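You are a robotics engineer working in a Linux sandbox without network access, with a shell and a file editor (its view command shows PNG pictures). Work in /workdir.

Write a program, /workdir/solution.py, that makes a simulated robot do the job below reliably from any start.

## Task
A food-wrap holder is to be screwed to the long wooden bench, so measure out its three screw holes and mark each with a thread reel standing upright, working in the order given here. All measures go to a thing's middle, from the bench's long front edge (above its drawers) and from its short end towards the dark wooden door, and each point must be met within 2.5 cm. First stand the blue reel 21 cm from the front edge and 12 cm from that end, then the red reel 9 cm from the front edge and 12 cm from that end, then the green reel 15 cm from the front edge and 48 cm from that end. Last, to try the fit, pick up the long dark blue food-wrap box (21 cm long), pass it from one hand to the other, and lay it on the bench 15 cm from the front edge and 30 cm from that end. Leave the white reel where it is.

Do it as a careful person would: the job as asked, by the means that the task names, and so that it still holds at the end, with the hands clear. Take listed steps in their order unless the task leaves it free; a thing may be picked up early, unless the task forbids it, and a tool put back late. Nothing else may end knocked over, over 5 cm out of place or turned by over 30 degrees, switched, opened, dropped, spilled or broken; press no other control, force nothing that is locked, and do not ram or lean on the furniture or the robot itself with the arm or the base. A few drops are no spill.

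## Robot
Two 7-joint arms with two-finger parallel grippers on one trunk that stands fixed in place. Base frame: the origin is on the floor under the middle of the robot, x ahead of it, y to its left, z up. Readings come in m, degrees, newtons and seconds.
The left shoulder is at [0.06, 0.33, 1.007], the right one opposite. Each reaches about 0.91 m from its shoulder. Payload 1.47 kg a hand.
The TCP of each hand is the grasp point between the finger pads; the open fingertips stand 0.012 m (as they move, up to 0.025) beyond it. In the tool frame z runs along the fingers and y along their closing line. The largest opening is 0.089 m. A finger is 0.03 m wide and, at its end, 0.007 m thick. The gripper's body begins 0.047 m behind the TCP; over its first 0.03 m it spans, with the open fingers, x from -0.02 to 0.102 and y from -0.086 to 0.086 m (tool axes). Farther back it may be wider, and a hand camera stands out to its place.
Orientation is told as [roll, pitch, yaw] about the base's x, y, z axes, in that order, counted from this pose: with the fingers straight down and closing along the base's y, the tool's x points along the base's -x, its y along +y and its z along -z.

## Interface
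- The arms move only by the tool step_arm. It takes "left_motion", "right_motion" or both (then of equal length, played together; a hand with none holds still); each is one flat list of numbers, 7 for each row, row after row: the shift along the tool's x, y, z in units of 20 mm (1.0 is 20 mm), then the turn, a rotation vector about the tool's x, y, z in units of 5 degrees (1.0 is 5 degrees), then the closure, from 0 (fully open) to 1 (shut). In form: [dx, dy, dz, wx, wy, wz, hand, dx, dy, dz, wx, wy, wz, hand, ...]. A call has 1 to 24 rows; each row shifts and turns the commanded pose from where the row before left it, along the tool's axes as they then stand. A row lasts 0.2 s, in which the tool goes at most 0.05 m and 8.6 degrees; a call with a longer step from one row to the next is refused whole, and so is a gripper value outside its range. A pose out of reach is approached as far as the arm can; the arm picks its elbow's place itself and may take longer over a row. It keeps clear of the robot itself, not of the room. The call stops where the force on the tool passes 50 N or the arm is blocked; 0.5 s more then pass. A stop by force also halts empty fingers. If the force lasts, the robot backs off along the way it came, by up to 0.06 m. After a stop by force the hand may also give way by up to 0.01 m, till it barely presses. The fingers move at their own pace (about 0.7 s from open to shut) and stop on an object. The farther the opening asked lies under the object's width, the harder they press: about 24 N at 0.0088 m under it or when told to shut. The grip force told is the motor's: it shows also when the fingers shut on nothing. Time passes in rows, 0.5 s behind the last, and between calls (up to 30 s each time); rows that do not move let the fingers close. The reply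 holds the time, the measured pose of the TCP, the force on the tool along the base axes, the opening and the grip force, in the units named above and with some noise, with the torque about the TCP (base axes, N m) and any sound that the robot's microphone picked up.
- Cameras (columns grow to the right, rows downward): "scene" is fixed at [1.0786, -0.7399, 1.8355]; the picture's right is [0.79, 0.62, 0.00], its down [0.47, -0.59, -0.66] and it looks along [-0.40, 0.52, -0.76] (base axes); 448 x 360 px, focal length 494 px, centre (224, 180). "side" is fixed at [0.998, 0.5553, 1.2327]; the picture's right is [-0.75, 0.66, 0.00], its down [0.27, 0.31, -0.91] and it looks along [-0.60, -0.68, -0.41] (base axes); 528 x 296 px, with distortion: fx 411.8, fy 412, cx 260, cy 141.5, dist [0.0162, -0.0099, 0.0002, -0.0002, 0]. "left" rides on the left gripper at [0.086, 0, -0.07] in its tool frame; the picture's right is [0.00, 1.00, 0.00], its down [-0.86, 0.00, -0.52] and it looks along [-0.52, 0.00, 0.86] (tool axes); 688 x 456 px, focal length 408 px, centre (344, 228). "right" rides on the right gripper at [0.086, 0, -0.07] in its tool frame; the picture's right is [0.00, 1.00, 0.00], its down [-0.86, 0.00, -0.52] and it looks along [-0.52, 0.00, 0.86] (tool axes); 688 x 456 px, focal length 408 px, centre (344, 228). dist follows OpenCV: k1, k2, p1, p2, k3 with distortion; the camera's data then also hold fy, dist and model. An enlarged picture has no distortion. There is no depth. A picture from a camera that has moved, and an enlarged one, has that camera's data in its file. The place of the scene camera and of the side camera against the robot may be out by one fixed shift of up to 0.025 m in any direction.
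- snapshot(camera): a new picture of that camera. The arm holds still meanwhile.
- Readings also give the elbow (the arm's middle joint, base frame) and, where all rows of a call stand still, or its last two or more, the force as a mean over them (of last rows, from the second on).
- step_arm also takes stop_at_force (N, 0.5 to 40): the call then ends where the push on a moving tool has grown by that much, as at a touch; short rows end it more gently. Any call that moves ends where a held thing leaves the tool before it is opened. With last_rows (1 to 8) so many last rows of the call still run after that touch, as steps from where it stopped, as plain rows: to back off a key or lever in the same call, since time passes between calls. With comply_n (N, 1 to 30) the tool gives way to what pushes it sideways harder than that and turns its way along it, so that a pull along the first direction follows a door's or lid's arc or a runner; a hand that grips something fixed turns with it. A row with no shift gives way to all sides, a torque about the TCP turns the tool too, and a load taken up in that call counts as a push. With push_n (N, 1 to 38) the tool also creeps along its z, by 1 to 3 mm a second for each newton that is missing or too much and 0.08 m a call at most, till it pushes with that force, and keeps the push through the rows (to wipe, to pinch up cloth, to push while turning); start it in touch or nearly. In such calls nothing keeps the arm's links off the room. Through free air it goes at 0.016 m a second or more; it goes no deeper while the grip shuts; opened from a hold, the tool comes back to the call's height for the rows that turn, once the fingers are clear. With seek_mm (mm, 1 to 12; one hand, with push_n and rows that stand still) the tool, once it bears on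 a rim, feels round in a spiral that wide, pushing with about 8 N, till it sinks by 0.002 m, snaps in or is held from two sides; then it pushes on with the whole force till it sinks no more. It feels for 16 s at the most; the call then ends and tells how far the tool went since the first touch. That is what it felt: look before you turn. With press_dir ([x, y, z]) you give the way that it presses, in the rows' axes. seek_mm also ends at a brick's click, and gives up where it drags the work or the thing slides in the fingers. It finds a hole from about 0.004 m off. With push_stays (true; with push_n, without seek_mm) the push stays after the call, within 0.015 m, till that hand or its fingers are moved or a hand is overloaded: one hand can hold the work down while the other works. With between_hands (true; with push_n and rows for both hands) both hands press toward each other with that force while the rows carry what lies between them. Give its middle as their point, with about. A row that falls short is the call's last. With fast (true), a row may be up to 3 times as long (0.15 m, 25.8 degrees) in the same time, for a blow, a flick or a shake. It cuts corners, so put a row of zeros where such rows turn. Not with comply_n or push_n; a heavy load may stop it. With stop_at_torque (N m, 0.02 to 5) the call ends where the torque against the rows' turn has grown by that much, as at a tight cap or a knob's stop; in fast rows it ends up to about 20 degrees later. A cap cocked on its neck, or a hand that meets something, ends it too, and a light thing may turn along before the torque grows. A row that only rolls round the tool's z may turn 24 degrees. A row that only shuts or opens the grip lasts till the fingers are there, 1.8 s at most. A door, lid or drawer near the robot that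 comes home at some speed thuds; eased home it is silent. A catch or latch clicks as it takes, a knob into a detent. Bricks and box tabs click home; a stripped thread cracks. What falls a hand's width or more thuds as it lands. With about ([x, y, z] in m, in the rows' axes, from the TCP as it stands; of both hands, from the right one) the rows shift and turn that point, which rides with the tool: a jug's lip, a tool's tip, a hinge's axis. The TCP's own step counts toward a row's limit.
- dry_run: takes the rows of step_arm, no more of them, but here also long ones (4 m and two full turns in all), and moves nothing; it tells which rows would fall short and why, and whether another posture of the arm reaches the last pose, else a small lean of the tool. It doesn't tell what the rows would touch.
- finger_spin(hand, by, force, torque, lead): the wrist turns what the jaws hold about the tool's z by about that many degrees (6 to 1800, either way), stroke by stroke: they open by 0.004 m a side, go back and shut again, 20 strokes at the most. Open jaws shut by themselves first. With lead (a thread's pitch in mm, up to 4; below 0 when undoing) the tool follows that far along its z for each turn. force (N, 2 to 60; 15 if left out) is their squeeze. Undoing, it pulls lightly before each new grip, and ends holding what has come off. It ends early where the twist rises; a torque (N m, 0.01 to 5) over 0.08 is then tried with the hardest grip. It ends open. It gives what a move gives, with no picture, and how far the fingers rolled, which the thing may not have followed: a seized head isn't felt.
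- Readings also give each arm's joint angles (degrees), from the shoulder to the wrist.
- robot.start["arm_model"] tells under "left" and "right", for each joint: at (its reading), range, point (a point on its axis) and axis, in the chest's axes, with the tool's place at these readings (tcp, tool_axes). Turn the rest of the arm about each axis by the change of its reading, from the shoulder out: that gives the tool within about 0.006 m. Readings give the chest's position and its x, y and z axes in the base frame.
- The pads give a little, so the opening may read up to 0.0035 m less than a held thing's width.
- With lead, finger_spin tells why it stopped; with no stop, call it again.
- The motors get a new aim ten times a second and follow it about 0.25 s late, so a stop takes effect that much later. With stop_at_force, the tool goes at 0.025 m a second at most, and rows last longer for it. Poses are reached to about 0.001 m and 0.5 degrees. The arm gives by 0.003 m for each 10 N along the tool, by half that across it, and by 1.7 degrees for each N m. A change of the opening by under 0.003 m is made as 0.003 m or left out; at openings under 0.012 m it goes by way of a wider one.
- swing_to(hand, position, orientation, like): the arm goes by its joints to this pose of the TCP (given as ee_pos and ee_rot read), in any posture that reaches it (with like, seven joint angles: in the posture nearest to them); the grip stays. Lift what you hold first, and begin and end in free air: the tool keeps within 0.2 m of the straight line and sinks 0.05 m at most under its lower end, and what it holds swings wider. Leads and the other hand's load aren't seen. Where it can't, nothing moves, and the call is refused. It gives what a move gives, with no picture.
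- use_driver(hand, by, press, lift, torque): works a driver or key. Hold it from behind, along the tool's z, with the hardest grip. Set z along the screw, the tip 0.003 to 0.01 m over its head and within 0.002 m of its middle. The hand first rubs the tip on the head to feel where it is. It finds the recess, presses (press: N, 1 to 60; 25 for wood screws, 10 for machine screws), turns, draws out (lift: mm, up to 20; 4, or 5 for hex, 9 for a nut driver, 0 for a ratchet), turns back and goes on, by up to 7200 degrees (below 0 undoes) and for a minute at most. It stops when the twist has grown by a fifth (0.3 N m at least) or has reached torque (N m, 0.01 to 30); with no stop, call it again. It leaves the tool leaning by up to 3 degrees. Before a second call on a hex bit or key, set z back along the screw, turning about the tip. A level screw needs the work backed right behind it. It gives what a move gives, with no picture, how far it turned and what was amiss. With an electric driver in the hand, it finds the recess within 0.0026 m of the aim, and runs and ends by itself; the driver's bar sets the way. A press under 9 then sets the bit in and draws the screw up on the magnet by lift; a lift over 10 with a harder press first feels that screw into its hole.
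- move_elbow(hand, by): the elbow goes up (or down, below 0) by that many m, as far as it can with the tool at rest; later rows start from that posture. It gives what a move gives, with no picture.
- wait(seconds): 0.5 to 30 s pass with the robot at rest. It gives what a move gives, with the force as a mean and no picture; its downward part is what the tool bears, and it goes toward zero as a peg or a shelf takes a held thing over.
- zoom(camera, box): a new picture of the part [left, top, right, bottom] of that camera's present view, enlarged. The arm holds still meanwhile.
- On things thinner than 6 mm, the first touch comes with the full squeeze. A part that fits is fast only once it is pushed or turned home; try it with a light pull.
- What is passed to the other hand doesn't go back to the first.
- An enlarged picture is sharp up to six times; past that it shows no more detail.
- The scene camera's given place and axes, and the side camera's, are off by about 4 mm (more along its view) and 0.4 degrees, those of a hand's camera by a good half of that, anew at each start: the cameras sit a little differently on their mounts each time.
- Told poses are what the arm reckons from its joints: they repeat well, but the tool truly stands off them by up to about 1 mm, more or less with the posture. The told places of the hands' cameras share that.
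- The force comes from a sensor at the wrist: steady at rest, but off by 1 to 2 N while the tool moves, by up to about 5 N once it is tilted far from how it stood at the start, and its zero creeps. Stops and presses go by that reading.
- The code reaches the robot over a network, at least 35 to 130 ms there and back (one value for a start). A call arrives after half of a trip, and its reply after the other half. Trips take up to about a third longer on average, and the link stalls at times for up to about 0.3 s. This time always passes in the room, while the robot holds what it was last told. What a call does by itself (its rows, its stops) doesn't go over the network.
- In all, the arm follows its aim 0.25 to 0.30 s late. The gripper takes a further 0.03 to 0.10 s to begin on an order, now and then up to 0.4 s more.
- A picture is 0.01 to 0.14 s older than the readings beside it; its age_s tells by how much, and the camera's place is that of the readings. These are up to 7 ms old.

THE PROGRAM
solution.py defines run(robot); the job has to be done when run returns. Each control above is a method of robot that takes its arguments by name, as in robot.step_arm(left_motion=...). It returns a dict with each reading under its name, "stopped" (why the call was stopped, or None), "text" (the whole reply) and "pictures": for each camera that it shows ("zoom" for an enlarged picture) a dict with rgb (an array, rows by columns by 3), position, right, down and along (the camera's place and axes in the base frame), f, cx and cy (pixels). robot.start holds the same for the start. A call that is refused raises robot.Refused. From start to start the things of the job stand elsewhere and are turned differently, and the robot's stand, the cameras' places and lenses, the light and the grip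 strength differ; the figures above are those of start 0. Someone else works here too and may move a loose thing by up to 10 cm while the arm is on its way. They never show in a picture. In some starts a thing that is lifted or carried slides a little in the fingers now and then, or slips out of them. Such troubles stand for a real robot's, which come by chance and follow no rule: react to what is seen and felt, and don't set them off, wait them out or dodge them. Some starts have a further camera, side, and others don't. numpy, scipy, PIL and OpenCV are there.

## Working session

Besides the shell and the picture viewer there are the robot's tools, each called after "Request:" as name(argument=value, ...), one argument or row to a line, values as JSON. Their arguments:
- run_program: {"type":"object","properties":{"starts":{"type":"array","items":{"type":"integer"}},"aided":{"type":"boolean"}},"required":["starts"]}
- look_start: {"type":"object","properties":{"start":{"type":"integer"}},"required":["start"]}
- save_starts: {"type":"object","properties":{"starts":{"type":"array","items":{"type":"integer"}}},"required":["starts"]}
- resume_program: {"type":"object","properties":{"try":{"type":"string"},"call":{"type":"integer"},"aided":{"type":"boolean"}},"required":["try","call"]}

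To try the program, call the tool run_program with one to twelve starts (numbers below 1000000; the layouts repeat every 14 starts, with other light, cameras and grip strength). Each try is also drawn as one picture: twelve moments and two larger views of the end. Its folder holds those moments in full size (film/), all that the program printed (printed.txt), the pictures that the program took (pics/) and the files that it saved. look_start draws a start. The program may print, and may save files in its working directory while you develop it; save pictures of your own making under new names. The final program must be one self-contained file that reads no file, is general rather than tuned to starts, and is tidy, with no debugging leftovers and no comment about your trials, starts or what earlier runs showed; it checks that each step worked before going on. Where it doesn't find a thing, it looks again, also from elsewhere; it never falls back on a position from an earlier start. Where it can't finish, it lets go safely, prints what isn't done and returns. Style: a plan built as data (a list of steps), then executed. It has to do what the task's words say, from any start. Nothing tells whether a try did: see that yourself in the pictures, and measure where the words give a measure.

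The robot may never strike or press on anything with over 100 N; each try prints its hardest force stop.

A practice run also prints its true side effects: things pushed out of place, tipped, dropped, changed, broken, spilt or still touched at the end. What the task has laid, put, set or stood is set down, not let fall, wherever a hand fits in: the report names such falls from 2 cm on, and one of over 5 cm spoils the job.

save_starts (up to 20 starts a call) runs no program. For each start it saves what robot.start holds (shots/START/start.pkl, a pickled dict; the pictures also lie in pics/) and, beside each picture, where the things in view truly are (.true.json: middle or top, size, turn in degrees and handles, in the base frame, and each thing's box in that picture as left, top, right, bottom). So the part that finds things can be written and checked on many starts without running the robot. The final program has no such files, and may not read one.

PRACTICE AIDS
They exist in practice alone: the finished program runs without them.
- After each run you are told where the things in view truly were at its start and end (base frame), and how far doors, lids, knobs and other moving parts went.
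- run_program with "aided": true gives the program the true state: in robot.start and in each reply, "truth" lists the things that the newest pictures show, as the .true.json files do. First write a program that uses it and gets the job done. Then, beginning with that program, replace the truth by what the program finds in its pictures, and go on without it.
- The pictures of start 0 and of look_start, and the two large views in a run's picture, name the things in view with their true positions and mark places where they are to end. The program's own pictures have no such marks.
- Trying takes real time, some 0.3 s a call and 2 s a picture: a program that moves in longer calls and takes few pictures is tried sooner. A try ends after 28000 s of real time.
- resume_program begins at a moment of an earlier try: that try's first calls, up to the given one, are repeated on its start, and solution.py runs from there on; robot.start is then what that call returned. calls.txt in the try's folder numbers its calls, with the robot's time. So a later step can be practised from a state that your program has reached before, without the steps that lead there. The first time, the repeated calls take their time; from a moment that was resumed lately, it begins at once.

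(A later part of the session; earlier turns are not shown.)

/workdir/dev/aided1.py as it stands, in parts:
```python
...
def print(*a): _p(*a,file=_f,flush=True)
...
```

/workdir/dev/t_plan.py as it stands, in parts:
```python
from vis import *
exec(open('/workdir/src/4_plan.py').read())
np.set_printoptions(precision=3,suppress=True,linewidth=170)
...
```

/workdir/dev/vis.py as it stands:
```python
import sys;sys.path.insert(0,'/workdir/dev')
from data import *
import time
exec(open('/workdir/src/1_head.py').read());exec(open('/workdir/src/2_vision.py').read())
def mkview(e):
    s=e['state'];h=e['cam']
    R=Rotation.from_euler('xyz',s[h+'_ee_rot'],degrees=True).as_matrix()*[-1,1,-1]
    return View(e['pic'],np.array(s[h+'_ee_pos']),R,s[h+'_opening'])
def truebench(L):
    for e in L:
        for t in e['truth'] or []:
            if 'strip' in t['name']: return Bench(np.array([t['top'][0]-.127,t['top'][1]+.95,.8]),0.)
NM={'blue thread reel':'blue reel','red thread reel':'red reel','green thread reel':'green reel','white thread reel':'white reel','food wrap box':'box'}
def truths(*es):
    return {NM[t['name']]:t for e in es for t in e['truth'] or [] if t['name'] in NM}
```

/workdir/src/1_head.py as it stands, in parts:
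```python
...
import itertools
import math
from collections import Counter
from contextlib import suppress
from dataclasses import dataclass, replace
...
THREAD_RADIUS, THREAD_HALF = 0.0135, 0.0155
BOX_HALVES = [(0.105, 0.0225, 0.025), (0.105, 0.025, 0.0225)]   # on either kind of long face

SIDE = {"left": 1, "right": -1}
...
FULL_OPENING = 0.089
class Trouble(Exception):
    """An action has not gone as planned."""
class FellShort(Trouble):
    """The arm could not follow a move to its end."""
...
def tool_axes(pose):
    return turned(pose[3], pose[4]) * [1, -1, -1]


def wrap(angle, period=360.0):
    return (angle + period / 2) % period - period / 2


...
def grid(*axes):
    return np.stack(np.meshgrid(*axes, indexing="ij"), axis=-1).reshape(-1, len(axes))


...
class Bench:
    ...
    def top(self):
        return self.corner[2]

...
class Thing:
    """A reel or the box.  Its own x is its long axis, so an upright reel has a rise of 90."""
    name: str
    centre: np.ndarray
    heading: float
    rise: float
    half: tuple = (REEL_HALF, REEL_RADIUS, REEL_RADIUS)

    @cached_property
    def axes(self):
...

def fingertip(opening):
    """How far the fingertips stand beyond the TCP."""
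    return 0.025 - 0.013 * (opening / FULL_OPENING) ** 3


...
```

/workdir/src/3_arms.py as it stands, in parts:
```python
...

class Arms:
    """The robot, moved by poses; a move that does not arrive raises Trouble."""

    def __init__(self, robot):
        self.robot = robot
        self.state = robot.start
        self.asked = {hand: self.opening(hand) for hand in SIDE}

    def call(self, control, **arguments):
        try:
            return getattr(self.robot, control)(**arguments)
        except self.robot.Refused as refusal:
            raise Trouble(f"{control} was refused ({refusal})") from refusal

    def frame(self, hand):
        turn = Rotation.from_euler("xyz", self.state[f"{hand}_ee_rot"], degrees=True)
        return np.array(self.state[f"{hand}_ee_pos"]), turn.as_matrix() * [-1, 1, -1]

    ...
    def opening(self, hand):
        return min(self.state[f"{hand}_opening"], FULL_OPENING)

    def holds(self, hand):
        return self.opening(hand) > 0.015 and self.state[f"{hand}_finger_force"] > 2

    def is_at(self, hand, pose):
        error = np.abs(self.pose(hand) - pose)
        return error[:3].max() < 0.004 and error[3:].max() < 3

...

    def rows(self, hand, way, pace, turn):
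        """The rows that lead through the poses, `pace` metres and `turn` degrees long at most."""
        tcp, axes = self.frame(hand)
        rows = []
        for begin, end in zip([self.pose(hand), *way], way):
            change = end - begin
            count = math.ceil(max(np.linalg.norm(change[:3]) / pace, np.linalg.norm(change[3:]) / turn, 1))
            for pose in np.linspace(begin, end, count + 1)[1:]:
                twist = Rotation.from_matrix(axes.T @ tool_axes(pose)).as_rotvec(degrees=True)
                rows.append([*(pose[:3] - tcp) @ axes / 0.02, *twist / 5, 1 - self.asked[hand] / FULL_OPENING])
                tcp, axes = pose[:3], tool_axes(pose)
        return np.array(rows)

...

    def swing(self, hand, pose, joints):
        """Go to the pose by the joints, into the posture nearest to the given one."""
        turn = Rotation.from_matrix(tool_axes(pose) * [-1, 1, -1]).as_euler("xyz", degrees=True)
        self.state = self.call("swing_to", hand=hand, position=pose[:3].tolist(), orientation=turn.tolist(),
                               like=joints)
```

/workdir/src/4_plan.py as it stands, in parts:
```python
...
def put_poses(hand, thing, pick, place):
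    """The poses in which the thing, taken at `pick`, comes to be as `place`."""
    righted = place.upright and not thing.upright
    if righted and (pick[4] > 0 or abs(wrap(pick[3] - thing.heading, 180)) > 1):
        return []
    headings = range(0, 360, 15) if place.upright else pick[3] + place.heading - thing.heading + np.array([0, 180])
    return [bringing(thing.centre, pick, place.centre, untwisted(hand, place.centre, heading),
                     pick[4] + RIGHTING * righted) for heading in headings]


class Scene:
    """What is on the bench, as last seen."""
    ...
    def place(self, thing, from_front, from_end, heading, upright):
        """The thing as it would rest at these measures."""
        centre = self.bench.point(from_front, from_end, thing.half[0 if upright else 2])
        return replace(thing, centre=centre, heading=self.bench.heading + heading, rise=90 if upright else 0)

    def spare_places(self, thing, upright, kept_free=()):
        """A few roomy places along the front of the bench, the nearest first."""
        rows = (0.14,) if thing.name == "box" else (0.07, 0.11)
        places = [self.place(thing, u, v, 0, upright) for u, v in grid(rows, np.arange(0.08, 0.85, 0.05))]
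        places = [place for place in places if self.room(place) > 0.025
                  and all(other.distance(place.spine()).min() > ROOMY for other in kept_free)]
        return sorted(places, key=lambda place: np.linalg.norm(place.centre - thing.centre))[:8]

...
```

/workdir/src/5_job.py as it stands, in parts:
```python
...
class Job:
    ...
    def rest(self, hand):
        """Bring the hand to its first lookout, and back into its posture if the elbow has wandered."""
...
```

```bash
cd /workdir; cat src/5_job.py; cat dev/debug.py
```

```text
# ---------------------------------------------------------------- the job

CORNER_LOOKOUTS = [(0.66, 0.30), (0.58, 0.15), (0.54, 0.36), (0.60, 0.50), (0.48, 0.20), (0.64, 0.05)]
LOOKOUTS = [        # from the front edge, from the end, height, heading, lean; the hands rest at the first
    {"left": (-0.05, 0.17, 0.29, -180, -15), "right": (-0.05, 0.60, 0.29, 180, -15)},
    {"left": (0.08, 0.08, 0.26, 100, -5), "right": (0.08, 0.70, 0.26, -100, -5)},
    {"left": (0.14, 0.22, 0.28, 0, 25), "right": (0.14, 0.60, 0.28, 0, 25)},
]
REST_POSTURE = {"left": [58, -32, -27, 125, -21, 74, -142], "right": [73, -41, -38, 126, -32, 81, -136]}


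class Job:
    def __init__(self, robot):
        self.arms = Arms(robot)
        self.bench = self.scene = None
        self.placed = set()         # the things that a hand has last set down at their places
        self.checked = set()        # the steps that have been seen to hold
        self.box_hands = list(SIDE)     # the hands that may pick up the box
        self.box_passed = False
        self.way_back = {}          # for a hand that holds something: where it can set it down, and the opening

    # -- looking

    def measure_bench(self):
        """Find the corner at the door end by sight, and the height of the top by a light touch."""
        views, sights = [], []
        for x, y in CORNER_LOOKOUTS:
            self.arms.move("left", np.array([x, y, TABLE_HEIGHT + 0.3, -30, 10]), opening=0)
            views.append(self.arms.look("left"))
            sights.append(sight_corner(views[-1]))
            bench, eye = find_bench(sights)
            if bench:
                break
        else:
            raise Trouble("the bench's corner is not to be seen")
        scene = Scene(bench, {}, find_clutter([view.read_colours(bench) for view in views], bench))
        spots = bench.point(*grid((0.07, 0.11, 0.15), (0.08, 0.13, 0.18)).T, fingertip(0))
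        touch = np.r_[max(spots, key=lambda spot: scene.gap(spot[None])), -10, 10]
        self.arms.move("left", raised(touch, HIGH), raised(touch, 0.04))
        heights = [self.arms.pose("left")[2]]
        while len(heights) < 2 or heights[-2] - heights[-1] > 0.002:
            if not self.arms.feel_down("left", raised(touch, -0.04)):
                raise Trouble("the bench's top is not where it seemed to be")
            heights.append(self.arms.pose("left")[2])
        tcp, axes = self.arms.frame("left")
        top = (tcp + hand_points(0) @ axes.T)[:, 2].min()
        self.bench = Bench(eye + (bench.corner - eye) * (top - eye[2]) / (bench.top - eye[2]), bench.heading)
        self.arms.move("left", raised(touch, HIGH))

    def lookout_pose(self, from_front, from_end, height, heading, lean):
        return np.r_[self.bench.point(from_front, from_end, height), self.bench.heading + heading, lean]

    def rest(self, hand):
        """Bring the hand to its first lookout, and back into its posture if the elbow has wandered."""
        pose = self.lookout_pose(*LOOKOUTS[0][hand])
        if not self.arms.is_at(hand, pose):
            with suppress(FellShort):
                self.arms.move(hand, pose, opening=0)
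        if not self.arms.is_at(hand, pose) or np.abs(self.arms.joints(hand) - REST_POSTURE[hand]).max() > 35:
            with suppress(Trouble):
                self.arms.swing(hand, pose, REST_POSTURE[hand])

    def look(self, hand):
        return self.arms.look(hand).read_colours(self.bench)

    def survey(self):
        """Look the bench over, from more places if a thing is missing.  The hands end at rest."""
        for hand in SIDE:
            self.rest(hand)
        views = [self.look(hand) for hand in SIDE]
        things = recognise(views, self.bench, {})
        clutter = find_clutter(views, self.bench)
        for lookout in LOOKOUTS[1:]:
            if len(things) < len(PLAN):
                for hand in SIDE:
                    with suppress(FellShort):
                        self.arms.move(hand, self.lookout_pose(*lookout[hand]))
                things = recognise([self.look(hand) for hand in SIDE], self.bench, things)
        self.scene = Scene(self.bench, things, clutter)
        for hand in SIDE:
            self.rest(hand)

    def holds(self, step):
        thing = self.scene.things.get(step.thing) if self.scene else None
        if thing is None or step.thing not in self.placed or thing.upright != (step.action == "stand"):
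            return False
        miss = np.linalg.norm(self.bench.measures(thing.centre) - [step.from_front, step.from_end])
        return miss < (DISTURBED if step in self.checked else AIM)

    def seen(self, name):
        if name not in self.scene.things:
            raise Trouble(f"the {name} is not to be seen")
        return self.scene.things[name]

    # -- handling

    def choose(self, thing, transfers):
        """The first of the transfers that the arm can follow from end to end."""
        for transfer in transfers[:12]:
            way = [raised(transfer.pick, HIGH), transfer.pick, *self.scene.route(thing, transfer), transfer.put]
            if self.arms.can_follow(transfer.hand, way + [raised(transfer.put, HIGH)]):
                return transfer
        return None

    def best_transfer(self, thing, places):
        hands = self.box_hands if thing.name == "box" else list(SIDE)
        return self.choose(thing, self.scene.transfers(thing, places, hands))

    def line_up(self, thing, transfer):
        """Hover over the thing till a close look bears out where it is; give the thing and the pick."""
        hand, pick, expected = transfer.hand, transfer.pick, thing
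        self.arms.move(hand, raised(pick, HIGH), raised(pick, HOVER), opening=transfer.opening)
        for _ in range(3):
            seen = look_closely(self.look(hand), self.bench, expected)
            turn = 0 if seen is None or thing.upright else wrap(seen.heading - thing.heading, 180)
            if seen is None or np.linalg.norm(seen.centre - thing.centre) > 0.025 or abs(turn) > 25:
                break
            pick = bringing(thing.centre, transfer.pick, seen.centre, transfer.pick[3] + turn, transfer.pick[4])
            self.arms.move(hand, raised(pick, HOVER))
            if np.linalg.norm(seen.centre - expected.centre) < 0.008:
                return replace(seen, heading=thing.heading + turn), pick
            expected = seen
        raise Trouble(f"the {thing.name} is no longer where it was")

    def take_hold(self, hand, thing):
        """Close on the thing: fully on a reel, and on the carton only a little past the width that is felt."""
        narrow, wide = sorted(2 * half[1] for half in BOX_HALVES)
        self.arms.grip(hand, wide - FIRM if thing.name == "box" else 0)
        if thing.name == "box" and self.arms.opening(hand) < narrow + 0.001:
            self.arms.grip(hand, narrow - FIRM)
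        self.check_hold(hand)

    def check_hold(self, hand):
        if not self.arms.holds(hand):
            raise Trouble(f"the {hand} hand is empty")

    def fetch(self, thing, transfer):
        """Pick the thing up and carry it to above its place."""
        hand = transfer.hand
        thing, pick = self.line_up(thing, transfer)
        self.placed.discard(thing.name)
        self.arms.move(hand, pick, pace=0.02, stop_at_force=5)
        self.way_back[hand] = pick, transfer.opening
        self.take_hold(hand, thing)
        if thing.name == "box":
            self.box_hands = [hand]
        self.carry(hand, *self.scene.route(thing, replace(transfer, pick=pick)))

    def carry(self, hand, *way):
        self.arms.move(hand, *way, pace=0.02, turn=5)
        self.check_hold(hand)

    def set_down(self, hand, put, opening):
        """Lower what the hand holds till the bench bears it, let go and draw back."""
        for _ in range(2):
            self.arms.feel_down(hand, raised(put, -0.012))
            early = self.arms.pose(hand)[2] - put[2]
            if early < 0.005:
                break
        self.check_hold(hand)
        if early > 0.03:
            raise Trouble(f"something is under what the {hand} hand holds")
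        self.release(hand, opening)

    def release(self, hand, opening):
        self.arms.grip(hand, opening)
        self.way_back.pop(hand, None)
        here = self.arms.pose(hand)
        self.arms.move(hand, raised(here, HOVER), pace=0.02)
        self.arms.move(hand, raised(here, HIGH))

    def relocate(self, thing, transfer):
        if transfer is None:
            raise Trouble(f"no hand has a clear way to move the {thing.name}")
        self.fetch(thing, transfer)
        self.set_down(transfer.hand, transfer.put, transfer.opening)

    def let_go_safely(self):
        """Set down what a hand still holds, and lift both hands clear of the bench."""
        for hand in SIDE:
            if hand in self.way_back and self.arms.holds(hand):
                pose, opening = self.way_back[hand]
                with suppress(Trouble):
                    self.arms.move(hand, np.r_[self.arms.pose(hand)[:2], pose[2] + CARRY, self.arms.pose(hand)[3:]],
                                   raised(pose, CARRY), pace=0.02, turn=5)
                with suppress(Trouble):
                    self.arms.feel_down(hand, raised(self.arms.pose(hand), -CARRY - 0.02))
                    self.release(hand, opening)
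            self.way_back.pop(hand, None)
            here = self.arms.pose(hand)
            low = (self.bench.top if self.bench else TABLE_HEIGHT) + HIGH + 0.03 - here[2]
            if low > 0.01:
                with suppress(Trouble):
                    self.arms.move(hand, raised(here, low), pace=0.02)

    # -- the plan's actions

    def stand(self, step):
        """Stand the reel on its point, or do what has to come first: clear the point, or right the reel."""
        reel = self.seen(step.thing)
        place = self.scene.place(reel, step.from_front, step.from_end, 0, upright=True)
        for other in self.scene.things.values():
            if other is not reel and other.distance(place.spine()).min() < REEL_RADIUS + 0.008:
                spare = self.scene.spare_places(other, other.upright, kept_free=[place])
                return self.relocate(other, self.best_transfer(other, spare))
        transfer = self.best_transfer(reel, [place]) if reel.upright else None
        if transfer:
            self.relocate(reel, transfer)
            return self.placed.add(reel.name)
        transfer = self.best_transfer(reel, self.scene.spare_places(reel, True, kept_free=[reel] * reel.upright))
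        self.relocate(reel, transfer or self.best_transfer(reel, self.scene.spare_places(reel, False)))

    def pass_and_lay(self, step):
        """Pass the box from hand to hand and lay it along the bench; once passed, it stays with that hand."""
        box = self.seen(step.thing)
        place = self.scene.place(box, step.from_front, step.from_end, 90, upright=False)
        if self.box_passed:
            self.relocate(box, self.best_transfer(box, [place]))
            return self.placed.add(box.name)
        meeting = self.scene.place(box, step.from_front - 0.03, step.from_end, 90, upright=False)
        offers = [transfer for transfer in self.scene.transfers(box, [meeting], self.box_hands)
                  if transfer.put[3] * SIDE[transfer.hand] < 0]
        offer = self.choose(box, offers)
        if offer is None:
            raise Trouble("no hand has a clear way to pick up the box")
        giver, taker = offer.hand, OTHER[offer.hand]
        self.fetch(box, offer)
        self.way_back[giver] = offer.put, offer.opening
        box = self.level_box(giver, box)
        take = self.hand_over(giver, box, offer.opening + 0.006)
        put = bringing(box.centre, take, place.centre, take[3] + wrap(place.heading - take[3], 180), BOX_LEAN)
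        self.carry(taker, raised(put, CARRY))
        self.set_down(taker, put, offer.opening)
        self.placed.add(box.name)

    def level_box(self, hand, box):
        """See with the other hand's camera how the box sits in this hand, and level it if it droops."""
        here = self.arms.pose(hand)
        box = replace(box, centre=here[:3] + turned(here[3]) @ [BOX_GRIP, 0, -0.008], heading=here[3], rise=0)
        for looks_left in (2, 1, 0):
            box, quality = fit_box([self.look(OTHER[hand])], box, along=0.012, height=0.008, rise=6)
            if quality < BOX_SEEN_WHOLE:
                raise Trouble(f"the box is not to be seen in the {hand} hand")
            if abs(box.rise) < 4 or not looks_left:
                return box
            here = self.arms.pose(hand)
            lean = np.clip(here[4] - box.rise, 20, 60)
            centre = np.r_[box.centre[:2], self.bench.top + box.half[2] + CARRY]
            self.carry(hand, bringing(box.centre, here, centre, here[3], lean))
            box = replace(box, centre=centre, rise=box.rise + lean - here[4])

    def hand_over(self, giver, box, opening):
        """Let the other hand take the box by its free end; give the pose in which it took hold.

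        The two hands never squeeze firmly at once, since their forces add up on the carton."""
        taker, firm = OTHER[giver], self.arms.asked[giver]
        along = max(BOX_GRIP, 2 * BOX_GRIP - (box.centre - self.arms.pose(giver)[:3]) @ box.axes[:, 0])
        if along > box.half[0] - 0.015 or abs(box.rise) > 12:
            raise Trouble("the box has slid too far for the other hand to take it")
        heading = untwisted(taker, box.centre, box.heading + 180)
        take = np.r_[box.centre + box.axes @ [along, 0, 0.005], heading, BOX_LEAN - box.rise]
        self.arms.move(taker, backed(take, 0.16), backed(take, 0.06), opening=opening)
        try:
            self.check_hold(giver)
            self.arms.move(taker, take, pace=0.02, stop_at_force=5)
            self.arms.grip(taker, firm + FIRM - LIGHT)
            self.arms.grip(giver, firm + FIRM - LIGHT)
            self.arms.grip(taker, firm)
            self.check_hold(taker)
        except Trouble:
            self.arms.grip(taker, opening)
            self.arms.grip(giver, firm)
            self.arms.move(taker, backed(take, 0.16), pace=0.02)
            raise
        self.way_back = {taker: (raised(take, -CARRY), opening)}
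        self.box_hands, self.box_passed = [taker], True
        self.arms.grip(giver, opening)
        self.arms.move(giver, backed(self.arms.pose(giver), 0.14), pace=0.025)
        self.check_hold(taker)
        return take

    # -- working off the plan

    def attempt(self, action, *arguments):
        try:
            action(*arguments)
            return True
        except Trouble as trouble:
            print(f"Trouble: {trouble}.")
            self.let_go_safely()
            return False

    def work(self):
        actions = {"stand": self.stand, "pass and lay": self.pass_and_lay}
        tries = Counter()
        if not (self.attempt(self.measure_bench) or self.attempt(self.measure_bench)):
            return
        while self.attempt(self.survey) or self.attempt(self.survey):
            self.checked.update(itertools.takewhile(self.holds, PLAN))
            step = next(itertools.filterfalse(self.holds, PLAN), None)
            if step is None or tries[step] == TRIES:
                return
            tries[step] += 1
            self.attempt(actions[step.action], step)


def run(robot):
    job = Job(robot)
    job.work()
    for step in PLAN:
        print(f"{'Done' if job.holds(step) else 'NOT DONE'}: {step.action} the {step.thing}, "
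              f"{step.from_front * 100:.0f} cm from the front edge and {step.from_end * 100:.0f} cm from the end.")


# ======================= development logging (not part of the final program)
import pickle as _pk, time as _t, sys as _sys
_f=open('dbg.txt','w');_LOG=[];_TR={}
def _d(*a): print(*a,file=_f,flush=True)
def _r(x,n=3): return np.round(np.array(x,float),n).tolist()
def _th(t): return None if t is None else f"{t.name} {_r(t.centre)} h{t.heading:.0f} r{t.rise:.0f}"+(f" w{2*t.half[1]}" if t.name=='box' else '')
_call=Arms.call
def _call2(self,control,**k):
    try: r=_call(self,control,**k)
    except Trouble as e: _d('   REFUSED',e);raise
    for t in r.get('truth') or []:
        if 'centre' in t and ('reel' in t['name'] or 'box' in t['name']):
            o=_TR.get(t['name'])
            if not o or np.linalg.norm(np.subtract(o['centre'],t['centre']))>.004 or o['tilt']!=t['tilt']: _d('        truth',t['name'],t['centre'],t['yaw'],t['tilt']);_TR[t['name']]=t
    if control=='snapshot':
        f=_sys._getframe(2);tag=f.f_code.co_name
        while tag in('look','<listcomp>'): f=f.f_back;tag=f.f_code.co_name
        h=k['camera'];_LOG.append(dict(tag=tag,cam=h,pic=r['pictures'][h],truth=r.get('truth'),state={a:b for a,b in self.state.items() if a not in('pictures','truth','arm_model')}))
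        _d('   pic',len(_LOG)-1,h,tag)
    elif control=='dry_run': _d('   dry',r['text'][:150])
    else:
        h=k.get('hand') or ('left' if 'left_motion' in k else 'right');old=self.state;self.state=r
        _d(f"{r['clock']:6.1f}",control[:5],h[0],_r(self.pose(h)[:3]),_r(self.pose(h)[3:],0),'op',r[h+'_opening'],r[h+'_finger_force'],'F',r[h+'_contact_force'],'q',[int(x) for x in r[h+'_joint angles']],(r['stopped'] or '')[:75],[(a,b) for a,b in r.items() if 'sound' in a or 'hear' in a or 'reach' in a] or '')
        self.state=old
    return r
Arms.call=_call2
def _wrapf(owner,name,show):
    fn=owner[name] if isinstance(owner,dict) else getattr(owner,name)
    def w(*a,**k):
        t=_t.process_time();r=fn(*a,**k);_d('  >',name,show(a,r),f'({_t.process_time()-t:.1f}s)');return r
    owner.__setitem__(name,w) if isinstance(owner,dict) else setattr(owner,name,w)
_g=globals()
_wrapf(_g,'find_reel',lambda a,r:f"{a[2]}: {_th(r[0])} q{r[1]:.2f}")
_wrapf(_g,'find_box',lambda a,r:f"{_th(r[0])} q{r[1]:.2f}")
_wrapf(_g,'look_closely',lambda a,r:_th(r))
_wrapf(_g,'sight_corner',lambda a,r:f"q{r[1]:.2f} {_r(r[2])} {r[3]:.1f}")
_wrapf(Job,'measure_bench',lambda a,r:f"{_r(a[0].bench.corner,4)} {a[0].bench.heading:.1f}")
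_wrapf(Job,'level_box',lambda a,r:_th(r))
_wrapf(Scene,'transfers',lambda a,r:len(r))
_wrapf(Job,'choose',lambda a,r:r and f"{r.hand} {r.opening:.3f} {_r(r.pick)} {_r(r.put)}")
_lg=Job.let_go_safely
def _lg2(self): _d('!!! TROUBLE',_sys.exc_info()[1]);_lg(self)
Job.let_go_safely=_lg2
_run=run
def run(robot):
    try: _run(robot)
    finally: _pk.dump(_LOG,open('log.pkl','wb'))
```

```bash
cd /workdir; ls runs | head -80; cat dev/probe_slip.py; cat dev/t_slips.py
```

```text
002_start4
003_start4
004_start4
005_start0
005_start1
005_start10
005_start11
005_start13
005_start2
005_start3
005_start5
005_start6
005_start7
005_start8
005_start9
006_start6
007_start0
007_start3
008_start1
008_start10
008_start11
008_start12
008_start2
008_start4
008_start6
008_start7
008_start8
008_start9
009_start11
010_start0
010_start10
010_start11
010_start2
010_start3
010_start4
010_start7
010_start9
011_start7


import pickle,re
def run(robot):
    global CARRY
    job=Job(robot);A=job.arms;T={};rec=[];last={}
    call=A.call
    def call2(c,**k):
        r=call(c,**k)
        for t in r.get('truth') or []:
            if 'centre' in t: T[t['name'].replace(' thread','')]=t
        if c=='step_arm':
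            h='left' if 'left_motion' in k else 'right'
            if r['stopped'] and 'left the tool' in r['stopped']: last.update(rows=k[h+'_motion'],before=A.frame(h),text=r['stopped'],stop=r[h+'_ee_pos'],t0=A.state['clock'],t1=r['clock'])
        return r
    A.call=call2
    job.measure_bench();job.survey();B=job.bench
    rng=np.random.default_rng(int(abs(robot.start['left_ee_pos'][0])*1e4))
    def thing(n):
        t=T[n];up=not 45<t['tilt']<135
        return Thing(n,np.r_[t['centre'][:2],B.top+(REEL_HALF if up else REEL_RADIUS)],0 if up else t['yaw']+90,90 if up else 0)
    job.line_up=lambda th,tr:(A.move(tr.hand,raised(tr.pick,HIGH),raised(tr.pick,HOVER),opening=tr.opening),(th,tr.pick))[1]
    job.box_hands=['left'];names=['blue reel','red reel','green reel']
    best=lambda th,pl:job.choose(th,job.scene.transfers(th,pl,['left']))
    try:
      for i in range(21):
        n=names[i%3]
        for m in names: job.scene.things[m]=thing(m)
        th=thing(n);v0=B.measures(th.centre)[1]
        if i%3==2: job.rest('left')
        if T[n]['centre'][2]<.7: continue
        for k in range(50):
            pl=job.scene.place(th,rng.uniform(.09,.21),rng.uniform(.1,.16) if v0>.26 else rng.uniform(.34,.42),0,True)
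            if job.scene.room(pl)>.035: break
        CARRY=float(rng.choice([.06,.04,.025]));tr=best(th,[pl]) if th.upright else None
        if tr is None: continue
        last.clear();e=dict(n=n,h=CARRY,lean=tr.pick[4],tilt0=T[n]['tilt'],pick=tr.pick,centre=th.centre,put=tr.put);rec.append(e)
        if job.attempt(job.relocate,th,tr): continue
        A.state=A.call('wait',seconds=1)
        e.update(last,end=dict(T[n]),slip=True);CARRY=.05
        for k in range(4):
            for m in names: job.scene.things[m]=thing(m)
            th=thing(n)
            if th.upright or T[n]['centre'][2]<.7: break
            tr=best(th,job.scene.spare_places(th,True))
            if tr is None: break
            if job.attempt(job.relocate,th,tr) and k==0: e.update(right_heading=tr.pick[3],right_tilt=T[n]['tilt'])
    finally: pickle.dump(rec,open('slips.pkl','wb'))
from vis import *
import re
np.set_printoptions(precision=0,suppress=True,linewidth=170)
cnt={};rows=[]
for run in sorted(glob.glob('/workdir/runs/'+sys.argv[1])):
    for i,e in enumerate(pickle.load(open(run+'/slips.pkl','rb'))):
        c=cnt.setdefault(e['h'],[0,0,0]);c[0]+=1
        if not e.get('slip'): continue
        end=e['end'];tag=f"{run[-7:]} #{i:2d} {e['n'][:4]} h{e['h']:.3f} lean{e['lean']:2.0f} tilt {e['tilt0']}->{end['tilt']:3d}"
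        if 'rows' not in e:
            c[2]+=1;rows.append((e['h'],tag+f" NO-LEAVE end-pick {(np.array(end['centre'])-e['centre'])*1e3} end-put {(end['centre']-e['put'][:3])*1e3}"));continue
        c[1]+=1
        p,R=e['before'];path=[p]
        for r in np.reshape(e['rows'],(-1,7)):
            p=p+R@r[:3]*.02;R=R@Rotation.from_rotvec(r[3:6]*5,degrees=True).as_matrix();path.append(p)
        path=np.array(path);N=int(re.search(r'row (\d+)',e['text']).group(1))
        k=np.linalg.norm(path-e['stop'],axis=1).argmin()
        drop=path[max(N-3,0)];d=(np.array(end['centre'])-drop)[:2]
        run_=path[min(max(N-2,1),len(path)-1)]-path[min(max(N-2,1),len(path)-1)-1]
        s=f"{tag} row {N}/{len(path)-1} at {k} dropz {(drop[2]-e['pick'][2])*1e3:.0f} run {run_*1e3} disp {d*1e3}"
        if 45<end['tilt']<135 and 'right_heading' in e:
            top=e['right_heading']+(180 if (e['right_tilt']>90)!=(e['tilt0']>90) else 0)
            s+=f" along-top {d@turned(top)[:2,0]*1e3:.0f} aside {d@turned(top)[:2,1]*1e3:.0f} top {wrap(top):.0f}"
        rows.append((e['h'],s))
for h,s in sorted(rows,key=lambda r:r[0]):print(s)
print('height: carries, left the tool, other',cnt)
```

```bash
cd /workdir; python dev/t_slips.py '010_*' 2>&1 | tail -60;  python dev/t_slips.py '009_*' 2>&1 | tail -40
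```

```text
_start3 # 9 blue h0.025 lean 0 tilt 0->  0 NO-LEAVE end-pick [  -6. -273.    0.] end-put [-0. -2. -9.]
_start0 # 4 red  h0.040 lean24 tilt 0->  0 row 10/20 at 9 dropz 40 run [  0. -19.   0.] disp [7. 6.]
_start0 #18 blue h0.040 lean 8 tilt 0->  0 NO-LEAVE end-pick [ 1. -1.  1.] end-put [  84. -187.  -10.]
start10 #12 blue h0.040 lean 8 tilt 180->180 row 5/22 at 5 dropz 27 run [ 0.  0. 13.] disp [ 2. -2.]
start11 # 5 gree h0.040 lean 0 tilt 0-> 90 row 10/10 at 9 dropz 40 run [ 3. 19.  0.] disp [-17.  41.] along-top 38 aside 22 top 82
_start2 #17 gree h0.040 lean 0 tilt 0-> 90 row 5/17 at 5 dropz 40 run [ -7. -19.   0.] disp [  5. -31.]
_start3 # 2 gree h0.040 lean 0 tilt 0->  0 NO-LEAVE end-pick [ 1. -1.  0.] end-put [  29. -166.   -9.]
_start3 # 8 gree h0.040 lean16 tilt 0-> 90 row 16/16 at 15 dropz 40 run [ -5. -18.   0.] disp [ 16. -36.] along-top 39 aside 5 top -74
_start4 # 2 gree h0.040 lean16 tilt 0->  0 row 18/18 at 17 dropz 40 run [ 4. 17.  0.] disp [12. 12.]
_start4 # 8 blue h0.040 lean16 tilt 0-> 90 row 13/14 at 13 dropz 40 run [ -1. -19.   0.] disp [ 17. -34.]
_start7 # 0 blue h0.040 lean16 tilt 0->  0 NO-LEAVE end-pick [-1.  2.  1.] end-put [  44. -253.  -12.]
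_start7 #11 gree h0.040 lean 8 tilt 0->  0 row 9/20 at 9 dropz 40 run [  4. -11.   0.] disp [-5.  8.]
_start9 # 5 gree h0.040 lean 8 tilt 0->  0 NO-LEAVE end-pick [ 0. -1.  0.] end-put [-60. 226. -11.]
_start9 #13 red  h0.040 lean 0 tilt 0->  0 NO-LEAVE end-pick [ 0. -1.  0.] end-put [ -38. -256.   -9.]
_start9 #15 blue h0.040 lean 0 tilt 0->  0 NO-LEAVE end-pick [-1.  0.  0.] end-put [  5. 233.  -9.]
_start0 #11 gree h0.060 lean 8 tilt 0-> 90 row 8/18 at 7 dropz 60 run [ -8. -18.   0.] disp [33. -8.] along-top 34 aside 2 top -16
start10 # 1 red  h0.060 lean 8 tilt 0->  0 row 14/24 at 14 dropz 60 run [-2. -0.  0.] disp [ 1. -2.]
start10 # 4 red  h0.060 lean 8 tilt 0-> 90 row 19/19 at 18 dropz 60 run [ 8. 17.  0.] disp [15. 40.]
start10 #10 blue h0.060 lean24 tilt 0-> 90 row 9/16 at 8 dropz 60 run [-7. 17.  0.] disp [ 29. -21.] along-top 35 aside 1 top -37
start10 #14 blue h0.060 lean 0 tilt 180->180 row 5/22 at 5 dropz 30 run [-0.  0. 15.] disp [-1.  0.]
start11 # 2 gree h0.060 lean 0 tilt 0->  0 NO-LEAVE end-pick [ 0. -1.  1.] end-put [ -44. -178.   -9.]
start11 # 4 red  h0.060 lean 8 tilt 0->  0 row 17/20 at 16 dropz 60 run [ -0. -18.   0.] disp [ 2. -4.]
start11 #14 gree h0.060 lean16 tilt 0->  0 row 17/20 at 16 dropz 60 run [  1. -19.   0.] disp [ 2. -6.]
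_start2 #13 red  h0.060 lean 8 tilt 0-> 90 row 17/17 at 16 dropz 60 run [-0. 19.  0.] disp [-38. 126.] along-top -126 aside 36 top -57
_start2 #15 blue h0.060 lean 0 tilt 0->  0 row 7/17 at 6 dropz 60 run [  1. -19.   0.] disp [ 2. -5.]
_start3 # 7 red  h0.060 lean16 tilt 0-> 90 row 14/14 at 14 dropz 60 run [  5. -18.   0.] disp [57. -9.]
_start4 #10 gree h0.060 lean 8 tilt 0-> 90 row 18/22 at 17 dropz 60 run [15.  8.  0.] disp [41. -1.]
_start7 # 9 blue h0.060 lean16 tilt 0->  0 row 6/24 at 6 dropz 60 run [-3.  8.  0.] disp [3. 1.]
height: carries, left the tool, other {0.04: [47, 8, 6], 0.06: [58, 12, 1], 0.025: [45, 0, 1]}
Traceback (most recent call last):
  File "/workdir/dev/t_slips.py", line 6, in <module>
    for i,e in enumerate(pickle.load(open(run+'/slips.pkl','rb'))):
                                     ~~~~^^^^^^^^^^^^^^^^^^^^^^^
FileNotFoundError: [Errno 2] No such file or directory: '/workdir/runs/009_start11/slips.pkl'
```

```bash
cd /workdir; cat dev/probe_zoom.py; cat dev/t_ends.py; ls runs/011_start7 runs/011_start7/pics; cat runs/011_start7/printed.txt | head -20
```

```text
def run(robot):
    job=Job(robot);job.bench=Bench(np.array([.47,.37,.8]),0.);A=job.arms;out=[]
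    for name,c,hand in(('blue',(.682,.246),'left'),('red',(.561,.247),'left'),('green',(.621,-.11),'right')):
        c=np.r_[c,.82]
        for hd in ((-170,-120) if hand=='left' else (170,130)):
            p=np.r_[c+turned(hd)@[.03,0,.10],hd,-25]
            A.move(hand,raised(p,.1),p,opening=.089)
            v=A.look(hand);x,y=v.pixels(c)
            z=robot.zoom(camera=hand,box=[int(x-75),int(y-75),int(x+75),int(y+75)])['pictures']['zoom']
            out.append((name,z));A.move(hand,raised(p,.1))
        job.rest(hand)
    _pk.dump(out,open('zoom.pkl','wb'))
from vis import *
L=load('008_start11');B=truebench(L);ims=[]
for i,e in enumerate(L):
    if e['tag']=='line_up' and len(ims)<8:
        v=mkview(e);p=np.array(e['state'][e['cam']+'_ee_pos']);p[2]=.82
        x,y=v.pixels(p).astype(int)
        im=e['pic']['rgb'][max(y-65,0):y+65,max(x-65,0):x+65,::-1]
        im=cv2.resize(im,(390,390),interpolation=cv2.INTER_CUBIC);cv2.putText(im,str(i),(5,25),0,.8,(0,255,255),2);ims.append(im)
cv2.imwrite('a.png',mont(ims,4))
runs/011_start7:
calls.txt
film
film.png
pics
printed.txt
solution.py

runs/011_start7/pics:
026_left.json
026_left.png
027_scene.json
027_scene.png
clock: 43.5
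left_ee_pos: [0.6227, 0.2434, 0.8642]
left_ee_rot: [0.1, 16.0, 165.0]
left_contact_force: [-0.2, 0.2, 0.1]
left_wrist_torque: [-0.01, -0.04, 0.0]
left_opening: 0.0296
left_finger_force: 27.3
left_joint angles: [65.5, 33.4, -62.4, 115.6, 50.1, 40.9, -40.4]
left_elbow: [0.178, 0.1843, 1.23
[  0.6227       0.2434       0.8642     -15.02756376  16.00002312] 0.0296 [{'name': 'blue thread reel', 'centre': [0.627, 0.242, 0.82], 'size': [0.032, 0.032, 0.04], 'yaw': 143.0, 'tilt': 0, 'foot_top_z': [0.8, 0.84]}]
```

```bash
cd /workdir; ls runs/009_start11 runs/009_start11/pics; ls -d runs/* | head -3; find . -name 'zoom.pkl'; cat runs/008_start11/printed.txt; cat runs/008_start11/calls.txt | head -20
```

```text
runs/009_start11:
calls.txt
dbg.txt
film
film.png
pics
printed.txt
solution.py
zoom.pkl

runs/009_start11/pics:
204_left.json
204_left.png
205_zoom.json
205_zoom.png
208_left.json
208_left.png
209_zoom.json
209_zoom.png
214_left.json
214_left.png
215_zoom.json
215_zoom.png
218_left.json
218_left.png
219_zoom.json
219_zoom.png
223_right.json
223_right.png
224_zoom.json
224_zoom.png
227_right.json
227_right.png
228_zoom.json
228_zoom.png
runs/002_start4
runs/003_start4
runs/004_start4
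./runs/009_start11/zoom.pkl
Trouble: stopped in row 17 (left hand): the held thing left the tool.
Trouble: stopped in row 10 (left hand): the held thing left the tool.
Trouble: stopped in row 5 (right hand): the held thing left the tool.
Trouble: stopped in row 11 (right hand): the held thing left the tool.
Done: stand the blue reel, 21 cm from the front edge and 12 cm from the end.
Done: stand the red reel, 9 cm from the front edge and 12 cm from the end.
Done: stand the green reel, 15 cm from the front edge and 48 cm from the end.
Done: pass and lay the box, 15 cm from the front edge and 30 cm from the end.
1 4.9 s step_arm
2 5.0 s snapshot
3 7.9 s step_arm
4 8.0 s snapshot
5 12.5 s step_arm
6 15.3 s step_arm
7 16.3 s step_arm
8 17.7 s step_arm
9 23.8 s step_arm
10 25.4 s step_arm
11 26.9 s swing_to
12 26.9 s snapshot
13 27.1 s snapshot
14 30.0 s dry_run
15 35.6 s step_arm
16 36.6 s step_arm
17 36.7 s snapshot
18 37.7 s step_arm
19 40.9 s step_arm
20 42.1 s step_arm
```

```bash
cd /workdir; python - <<'E'
import cv2,glob,numpy as np
fs=sorted(glob.glob('runs/009_start11/pics/*_zoom.png'))
ims=[cv2.imread(f) for f in fs];print([i.shape for i in ims])
ims=[cv2.resize(i,(500,500)) for i in ims]
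cv2.imwrite('dev/a.png',np.vstack([np.hstack(ims[:3]),np.hstack(ims[3:])]))
E
```

```text
[(456, 688, 3), (456, 688, 3), (456, 688, 3), (456, 688, 3), (456, 688, 3), (456, 688, 3)]
```

View /workdir/dev/a.png

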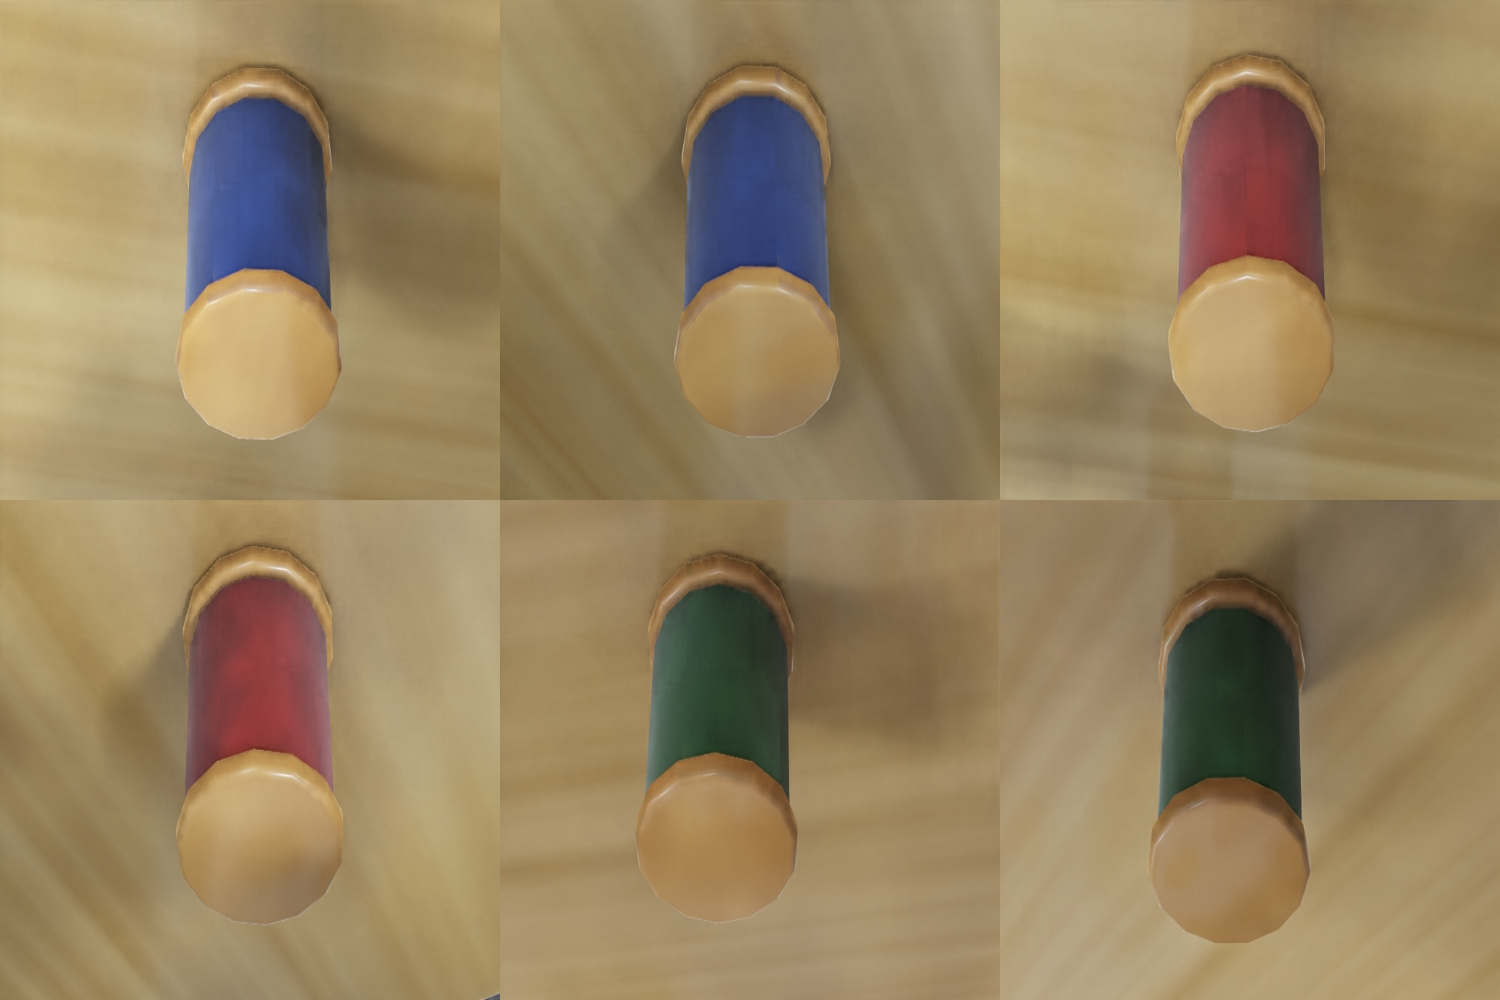

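```bash
cd /workdir; python - <<'E'
import re
def sub(f,a,b):
    s=open(f).read();assert s.count(a)==1,(f,a,s.count(a));open(f,'w').write(s.replace(a,b))
h='src/1_head.py'
sub(h,"import math\n","import math\nimport re\n")
sub(h,'''    """A reel or the box.  Its own x is its long axis, so an upright reel has a rise of 90."""''',
'''    """A reel or the box.  Its own x is its long axis and points to a reel's top: upright, the rise is 90."""''')
sub(h,'''def fingertip(opening):''','''def carried(thing, pick, pose):
    """The thing, taken at `pick`, as it is when the hand has come to `pose`."""
    turn = tool_axes(pose) @ tool_axes(pick).T
    x, y, z = turn @ thing.axes[:, 0]
    return replace(thing, centre=pose[:3] + turn @ (thing.centre - pick[:3]),
                   heading=math.degrees(math.atan2(y, x)), rise=math.degrees(math.atan2(z, math.hypot(x, y))))


def top_first(reel, before):
    """The lying reel with its heading towards its top, judged from how it was before it fell.

    Its ends look alike.  If it was lying, it points much as it did.  If it was upright, its top points
    away from where it came down, unless it has gone on head over heels."""
    axis = reel.axes[:, 0]
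    toppled = math.sin(math.pi * ((reel.centre - before.centre) @ axis) / HALF_TUMBLE)
    return reel if before.axes[:, 0] @ (axis + [0, 0, toppled]) > 0 else replace(reel, heading=reel.heading + 180)


def fingertip(opening):''')
sub(h,'''BOX_HALVES = [''','''HALF_TUMBLE = 0.075             # how far a reel travels in half a turn head over heels
BOX_HALVES = [''')
a='src/3_arms.py'
s=open(a).read()
i=s.index("    def rows(self, hand, way, pace, turn):");j=s.index("    def swing(self")
s=s[:i]+'''    def path(self, hand, way, pace, turn):
        """Poses from here along the way, `pace` metres and `turn` degrees apart at most."""
        poses = []
        for begin, end in zip([self.pose(hand), *way], way):
            change = end - begin
            count = math.ceil(max(np.linalg.norm(change[:3]) / pace, np.linalg.norm(change[3:]) / turn, 1))
            poses.extend(np.linspace(begin, end, count + 1)[1:])
        return poses

    def motion(self, hand, poses):
        """The rows that lead through the poses, as step_arm takes them."""
        tcp, axes = self.frame(hand)
        rows = []
        for pose in poses:
            twist = Rotation.from_matrix(axes.T @ tool_axes(pose)).as_rotvec(degrees=True)
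            rows += [*(pose[:3] - tcp) @ axes / 0.02, *twist / 5, 1 - self.asked[hand] / FULL_OPENING]
            tcp, axes = pose[:3], tool_axes(pose)
        return {f"{hand}_motion": np.array(rows).tolist()}

    def play(self, hand, poses, **options):
        """Go through the poses; tell why that was stopped, if it was.

        With a load, each call ends in still rows, so that the row of a stop tells where the load was lost."""
        still = LAG if self.holds(hand) else 0
        for first in range(0, len(poses), 24 - still):
            part = [self.pose(hand), *poses[first:first + 24 - still]]
            self.state = self.call("step_arm", **self.motion(hand, part[1:] + part[-1:] * still), **options)
            stopped = self.state["stopped"]
            lost = re.search(r"row (\\d+).*left the tool", stopped or "")
            if lost:
                self.last_hold[hand] = part[np.clip(int(lost[1]) - LAG, 0, len(part) - 1)]
            elif self.holds(hand):
                self.last_hold[hand] = self.pose(hand)
            if stopped:
                return stopped
        return None

    def can_follow(self, hand, way):
        with suppress(Trouble):
            return "fall short" not in self.call("dry_run", **self.motion(hand, self.path(hand, way, 0.3, 70)))["text"]
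        return False

    def move(self, hand, *way, opening=None, pace=0.04, turn=7.5, **options):
        if opening is not None:
            self.asked[hand] = opening
        for poses in (way, way[-1:]):
            stopped = self.play(hand, self.path(hand, poses, pace, turn), **options)
            if stopped:
                raise Trouble(stopped.split(";")[0])
            if self.is_at(hand, way[-1]):
                return
        raise FellShort(f"the {hand} hand has fallen short of its aim")

    def feel_down(self, hand, pose):
        """Go slowly down to the pose; tell whether something was touched on the way."""
        return bool(self.play(hand, self.path(hand, [pose], 0.004, 2), stop_at_force=4))

    def grip(self, hand, opening):
        self.asked[hand] = opening
        self.state = self.call("step_arm", **{f"{hand}_motion": [0, 0, 0, 0, 0, 0, 1 - opening / FULL_OPENING]})

'''+s[j:]
s=s.replace('''class Arms:
''','''LAG = 3                     # rows by which the stop for a lost load comes behind its loss


class Arms:
''').replace('''        self.asked = {hand: self.opening(hand) for hand in SIDE}
''','''        self.asked = {hand: self.opening(hand) for hand in SIDE}
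        self.last_hold = {}         # the pose in which each hand last held something
''')
open(a,'w').write(s)
p='src/4_plan.py'
sub(p,'''    if righted and (pick[4] > 0 or abs(wrap(pick[3] - thing.heading, 180)) > 1):
        return []
    headings = range(0, 360, 15) if place.upright else pick[3] + place.heading - thing.heading + np.array([0, 180])
''','''    if righted and (pick[4] > 0 or abs(wrap(pick[3] - thing.heading)) > 1):
        return []
    turns = np.arange(0, 360, 15 if place.upright else 180 if thing.name == "box" else 360)
    headings = pick[3] + place.heading - thing.heading + turns
''')
sub(p,'''        rows = (0.14,) if thing.name == "box" else (0.07, 0.11)
        places = [self.place(thing, u, v, 0, upright) for u, v in grid(rows, np.arange(0.08, 0.85, 0.05))]
''','''        rows = (0.14,) if thing.name == "box" else (0.07, 0.11)
        headings = (0,) if upright else (0, 180)
        places = [self.place(thing, *measures, upright) for measures in grid(rows, np.arange(0.08, 0.85, 0.05), headings)]
''')
j='src/5_job.py'
sub(j,'''        self.way_back = {}          # for''','''        self.known = {}             # each thing as it was last seen or held
        self.taken = None           # the hand, the thing and the pick, if something was taken since the last look
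        self.way_back = {}          # for''')
sub(j,'''        self.scene = Scene(self.bench, things, clutter)
        for hand in SIDE:
            self.rest(hand)
''','''        self.scene = Scene(self.bench, self.with_tops(things), clutter)
        for hand in SIDE:
            self.rest(hand)

    def with_tops(self, things):
        """The things, with each lying reel's heading towards its top."""
        if self.taken:
            hand, thing, pick = self.taken
            self.known[thing.name] = carried(thing, pick, self.arms.last_hold.get(hand, pick))
            self.taken = None
        for name, thing in things.items():
            fallen = name != "box" and not thing.upright and name in self.known
            self.known[name] = top_first(thing, self.known[name]) if fallen else thing
        return {name: self.known[name] for name in things}
''')
sub(j,'''        self.way_back[hand] = pick, transfer.opening
''','''        self.way_back[hand] = pick, transfer.opening
        self.taken, self.arms.last_hold[hand] = (hand, thing, pick), pick
''')
sub(j,"self.arms.last_hold.get(hand, pick)","self.arms.last_hold[hand]")
sub(j,"if early > 0.03:","if early > 0.036:")
E
cat dev/t_plan.py; cat dev/vis.py
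```

```text
from vis import *
exec(open('/workdir/src/4_plan.py').read())
np.set_printoptions(precision=3,suppress=True,linewidth=170)
def show(tag,S,th,places,hands=('left','right')):
    t=time.time();T=S.transfers(th,places,hands);t1=time.time()-t
    if not T: print(tag,'NONE',round(t1,1));return
    x=T[0];t=time.time();w=S.route(th,x);t2=time.time()-t
    print(tag,len(T),x.hand,round(x.opening,3),x.pick,x.put,'gap %.3f %.3f'%(S.hand_gap(x.pick,x.opening,th.name),S.hand_gap(x.put,x.opening,th.name)),'%.1f %.1f'%(t1,t2),[S.bench.measures(p[:3]).round(2).tolist() for p in w[1:-2]])
for run in ['005_start0','005_start3','005_start7','005_start10','005_start11']:
    L=load(run);B=truebench(L);print(run)
    idx=[i for i,e in enumerate(L) if e['tag']=='survey' and e['cam']=='left'];done=set()
    for i in idx:
        vs=[mkview(x).read_colours(B) for x in L[i:i+2]]
        th=recognise(vs,B,{});S=Scene(B,th,find_clutter(vs,B))
        for p in PLAN:
            if p.thing not in th: continue
            t=th[p.thing]
            if t.name!='box' and not t.upright:
                if p.thing not in done: done.add(p.thing);print('  lying',t.centre,round(t.heading));show('  right '+p.thing,S,t,S.spare_places(t,True))
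                continue
            if np.linalg.norm(B.measures(t.centre)-[p.from_front,p.from_end])>.02:
                show('  '+p.thing,S,t,[S.place(t,p.from_front-.03*(t.name=='box'),p.from_end,90,t.name!='box')]);break
import sys;sys.path.insert(0,'/workdir/dev')
from data import *
import time
exec(open('/workdir/src/1_head.py').read());exec(open('/workdir/src/2_vision.py').read())
def mkview(e):
    s=e['state'];h=e['cam']
    R=Rotation.from_euler('xyz',s[h+'_ee_rot'],degrees=True).as_matrix()*[-1,1,-1]
    return View(e['pic'],np.array(s[h+'_ee_pos']),R,s[h+'_opening'])
def truebench(L):
    for e in L:
        for t in e['truth'] or []:
            if 'strip' in t['name']: return Bench(np.array([t['top'][0]-.127,t['top'][1]+.95,.8]),0.)
NM={'blue thread reel':'blue reel','red thread reel':'red reel','green thread reel':'green reel','white thread reel':'white reel','food wrap box':'box'}
def truths(*es):
    return {NM[t['name']]:t for e in es for t in e['truth'] or [] if t['name'] in NM}
```

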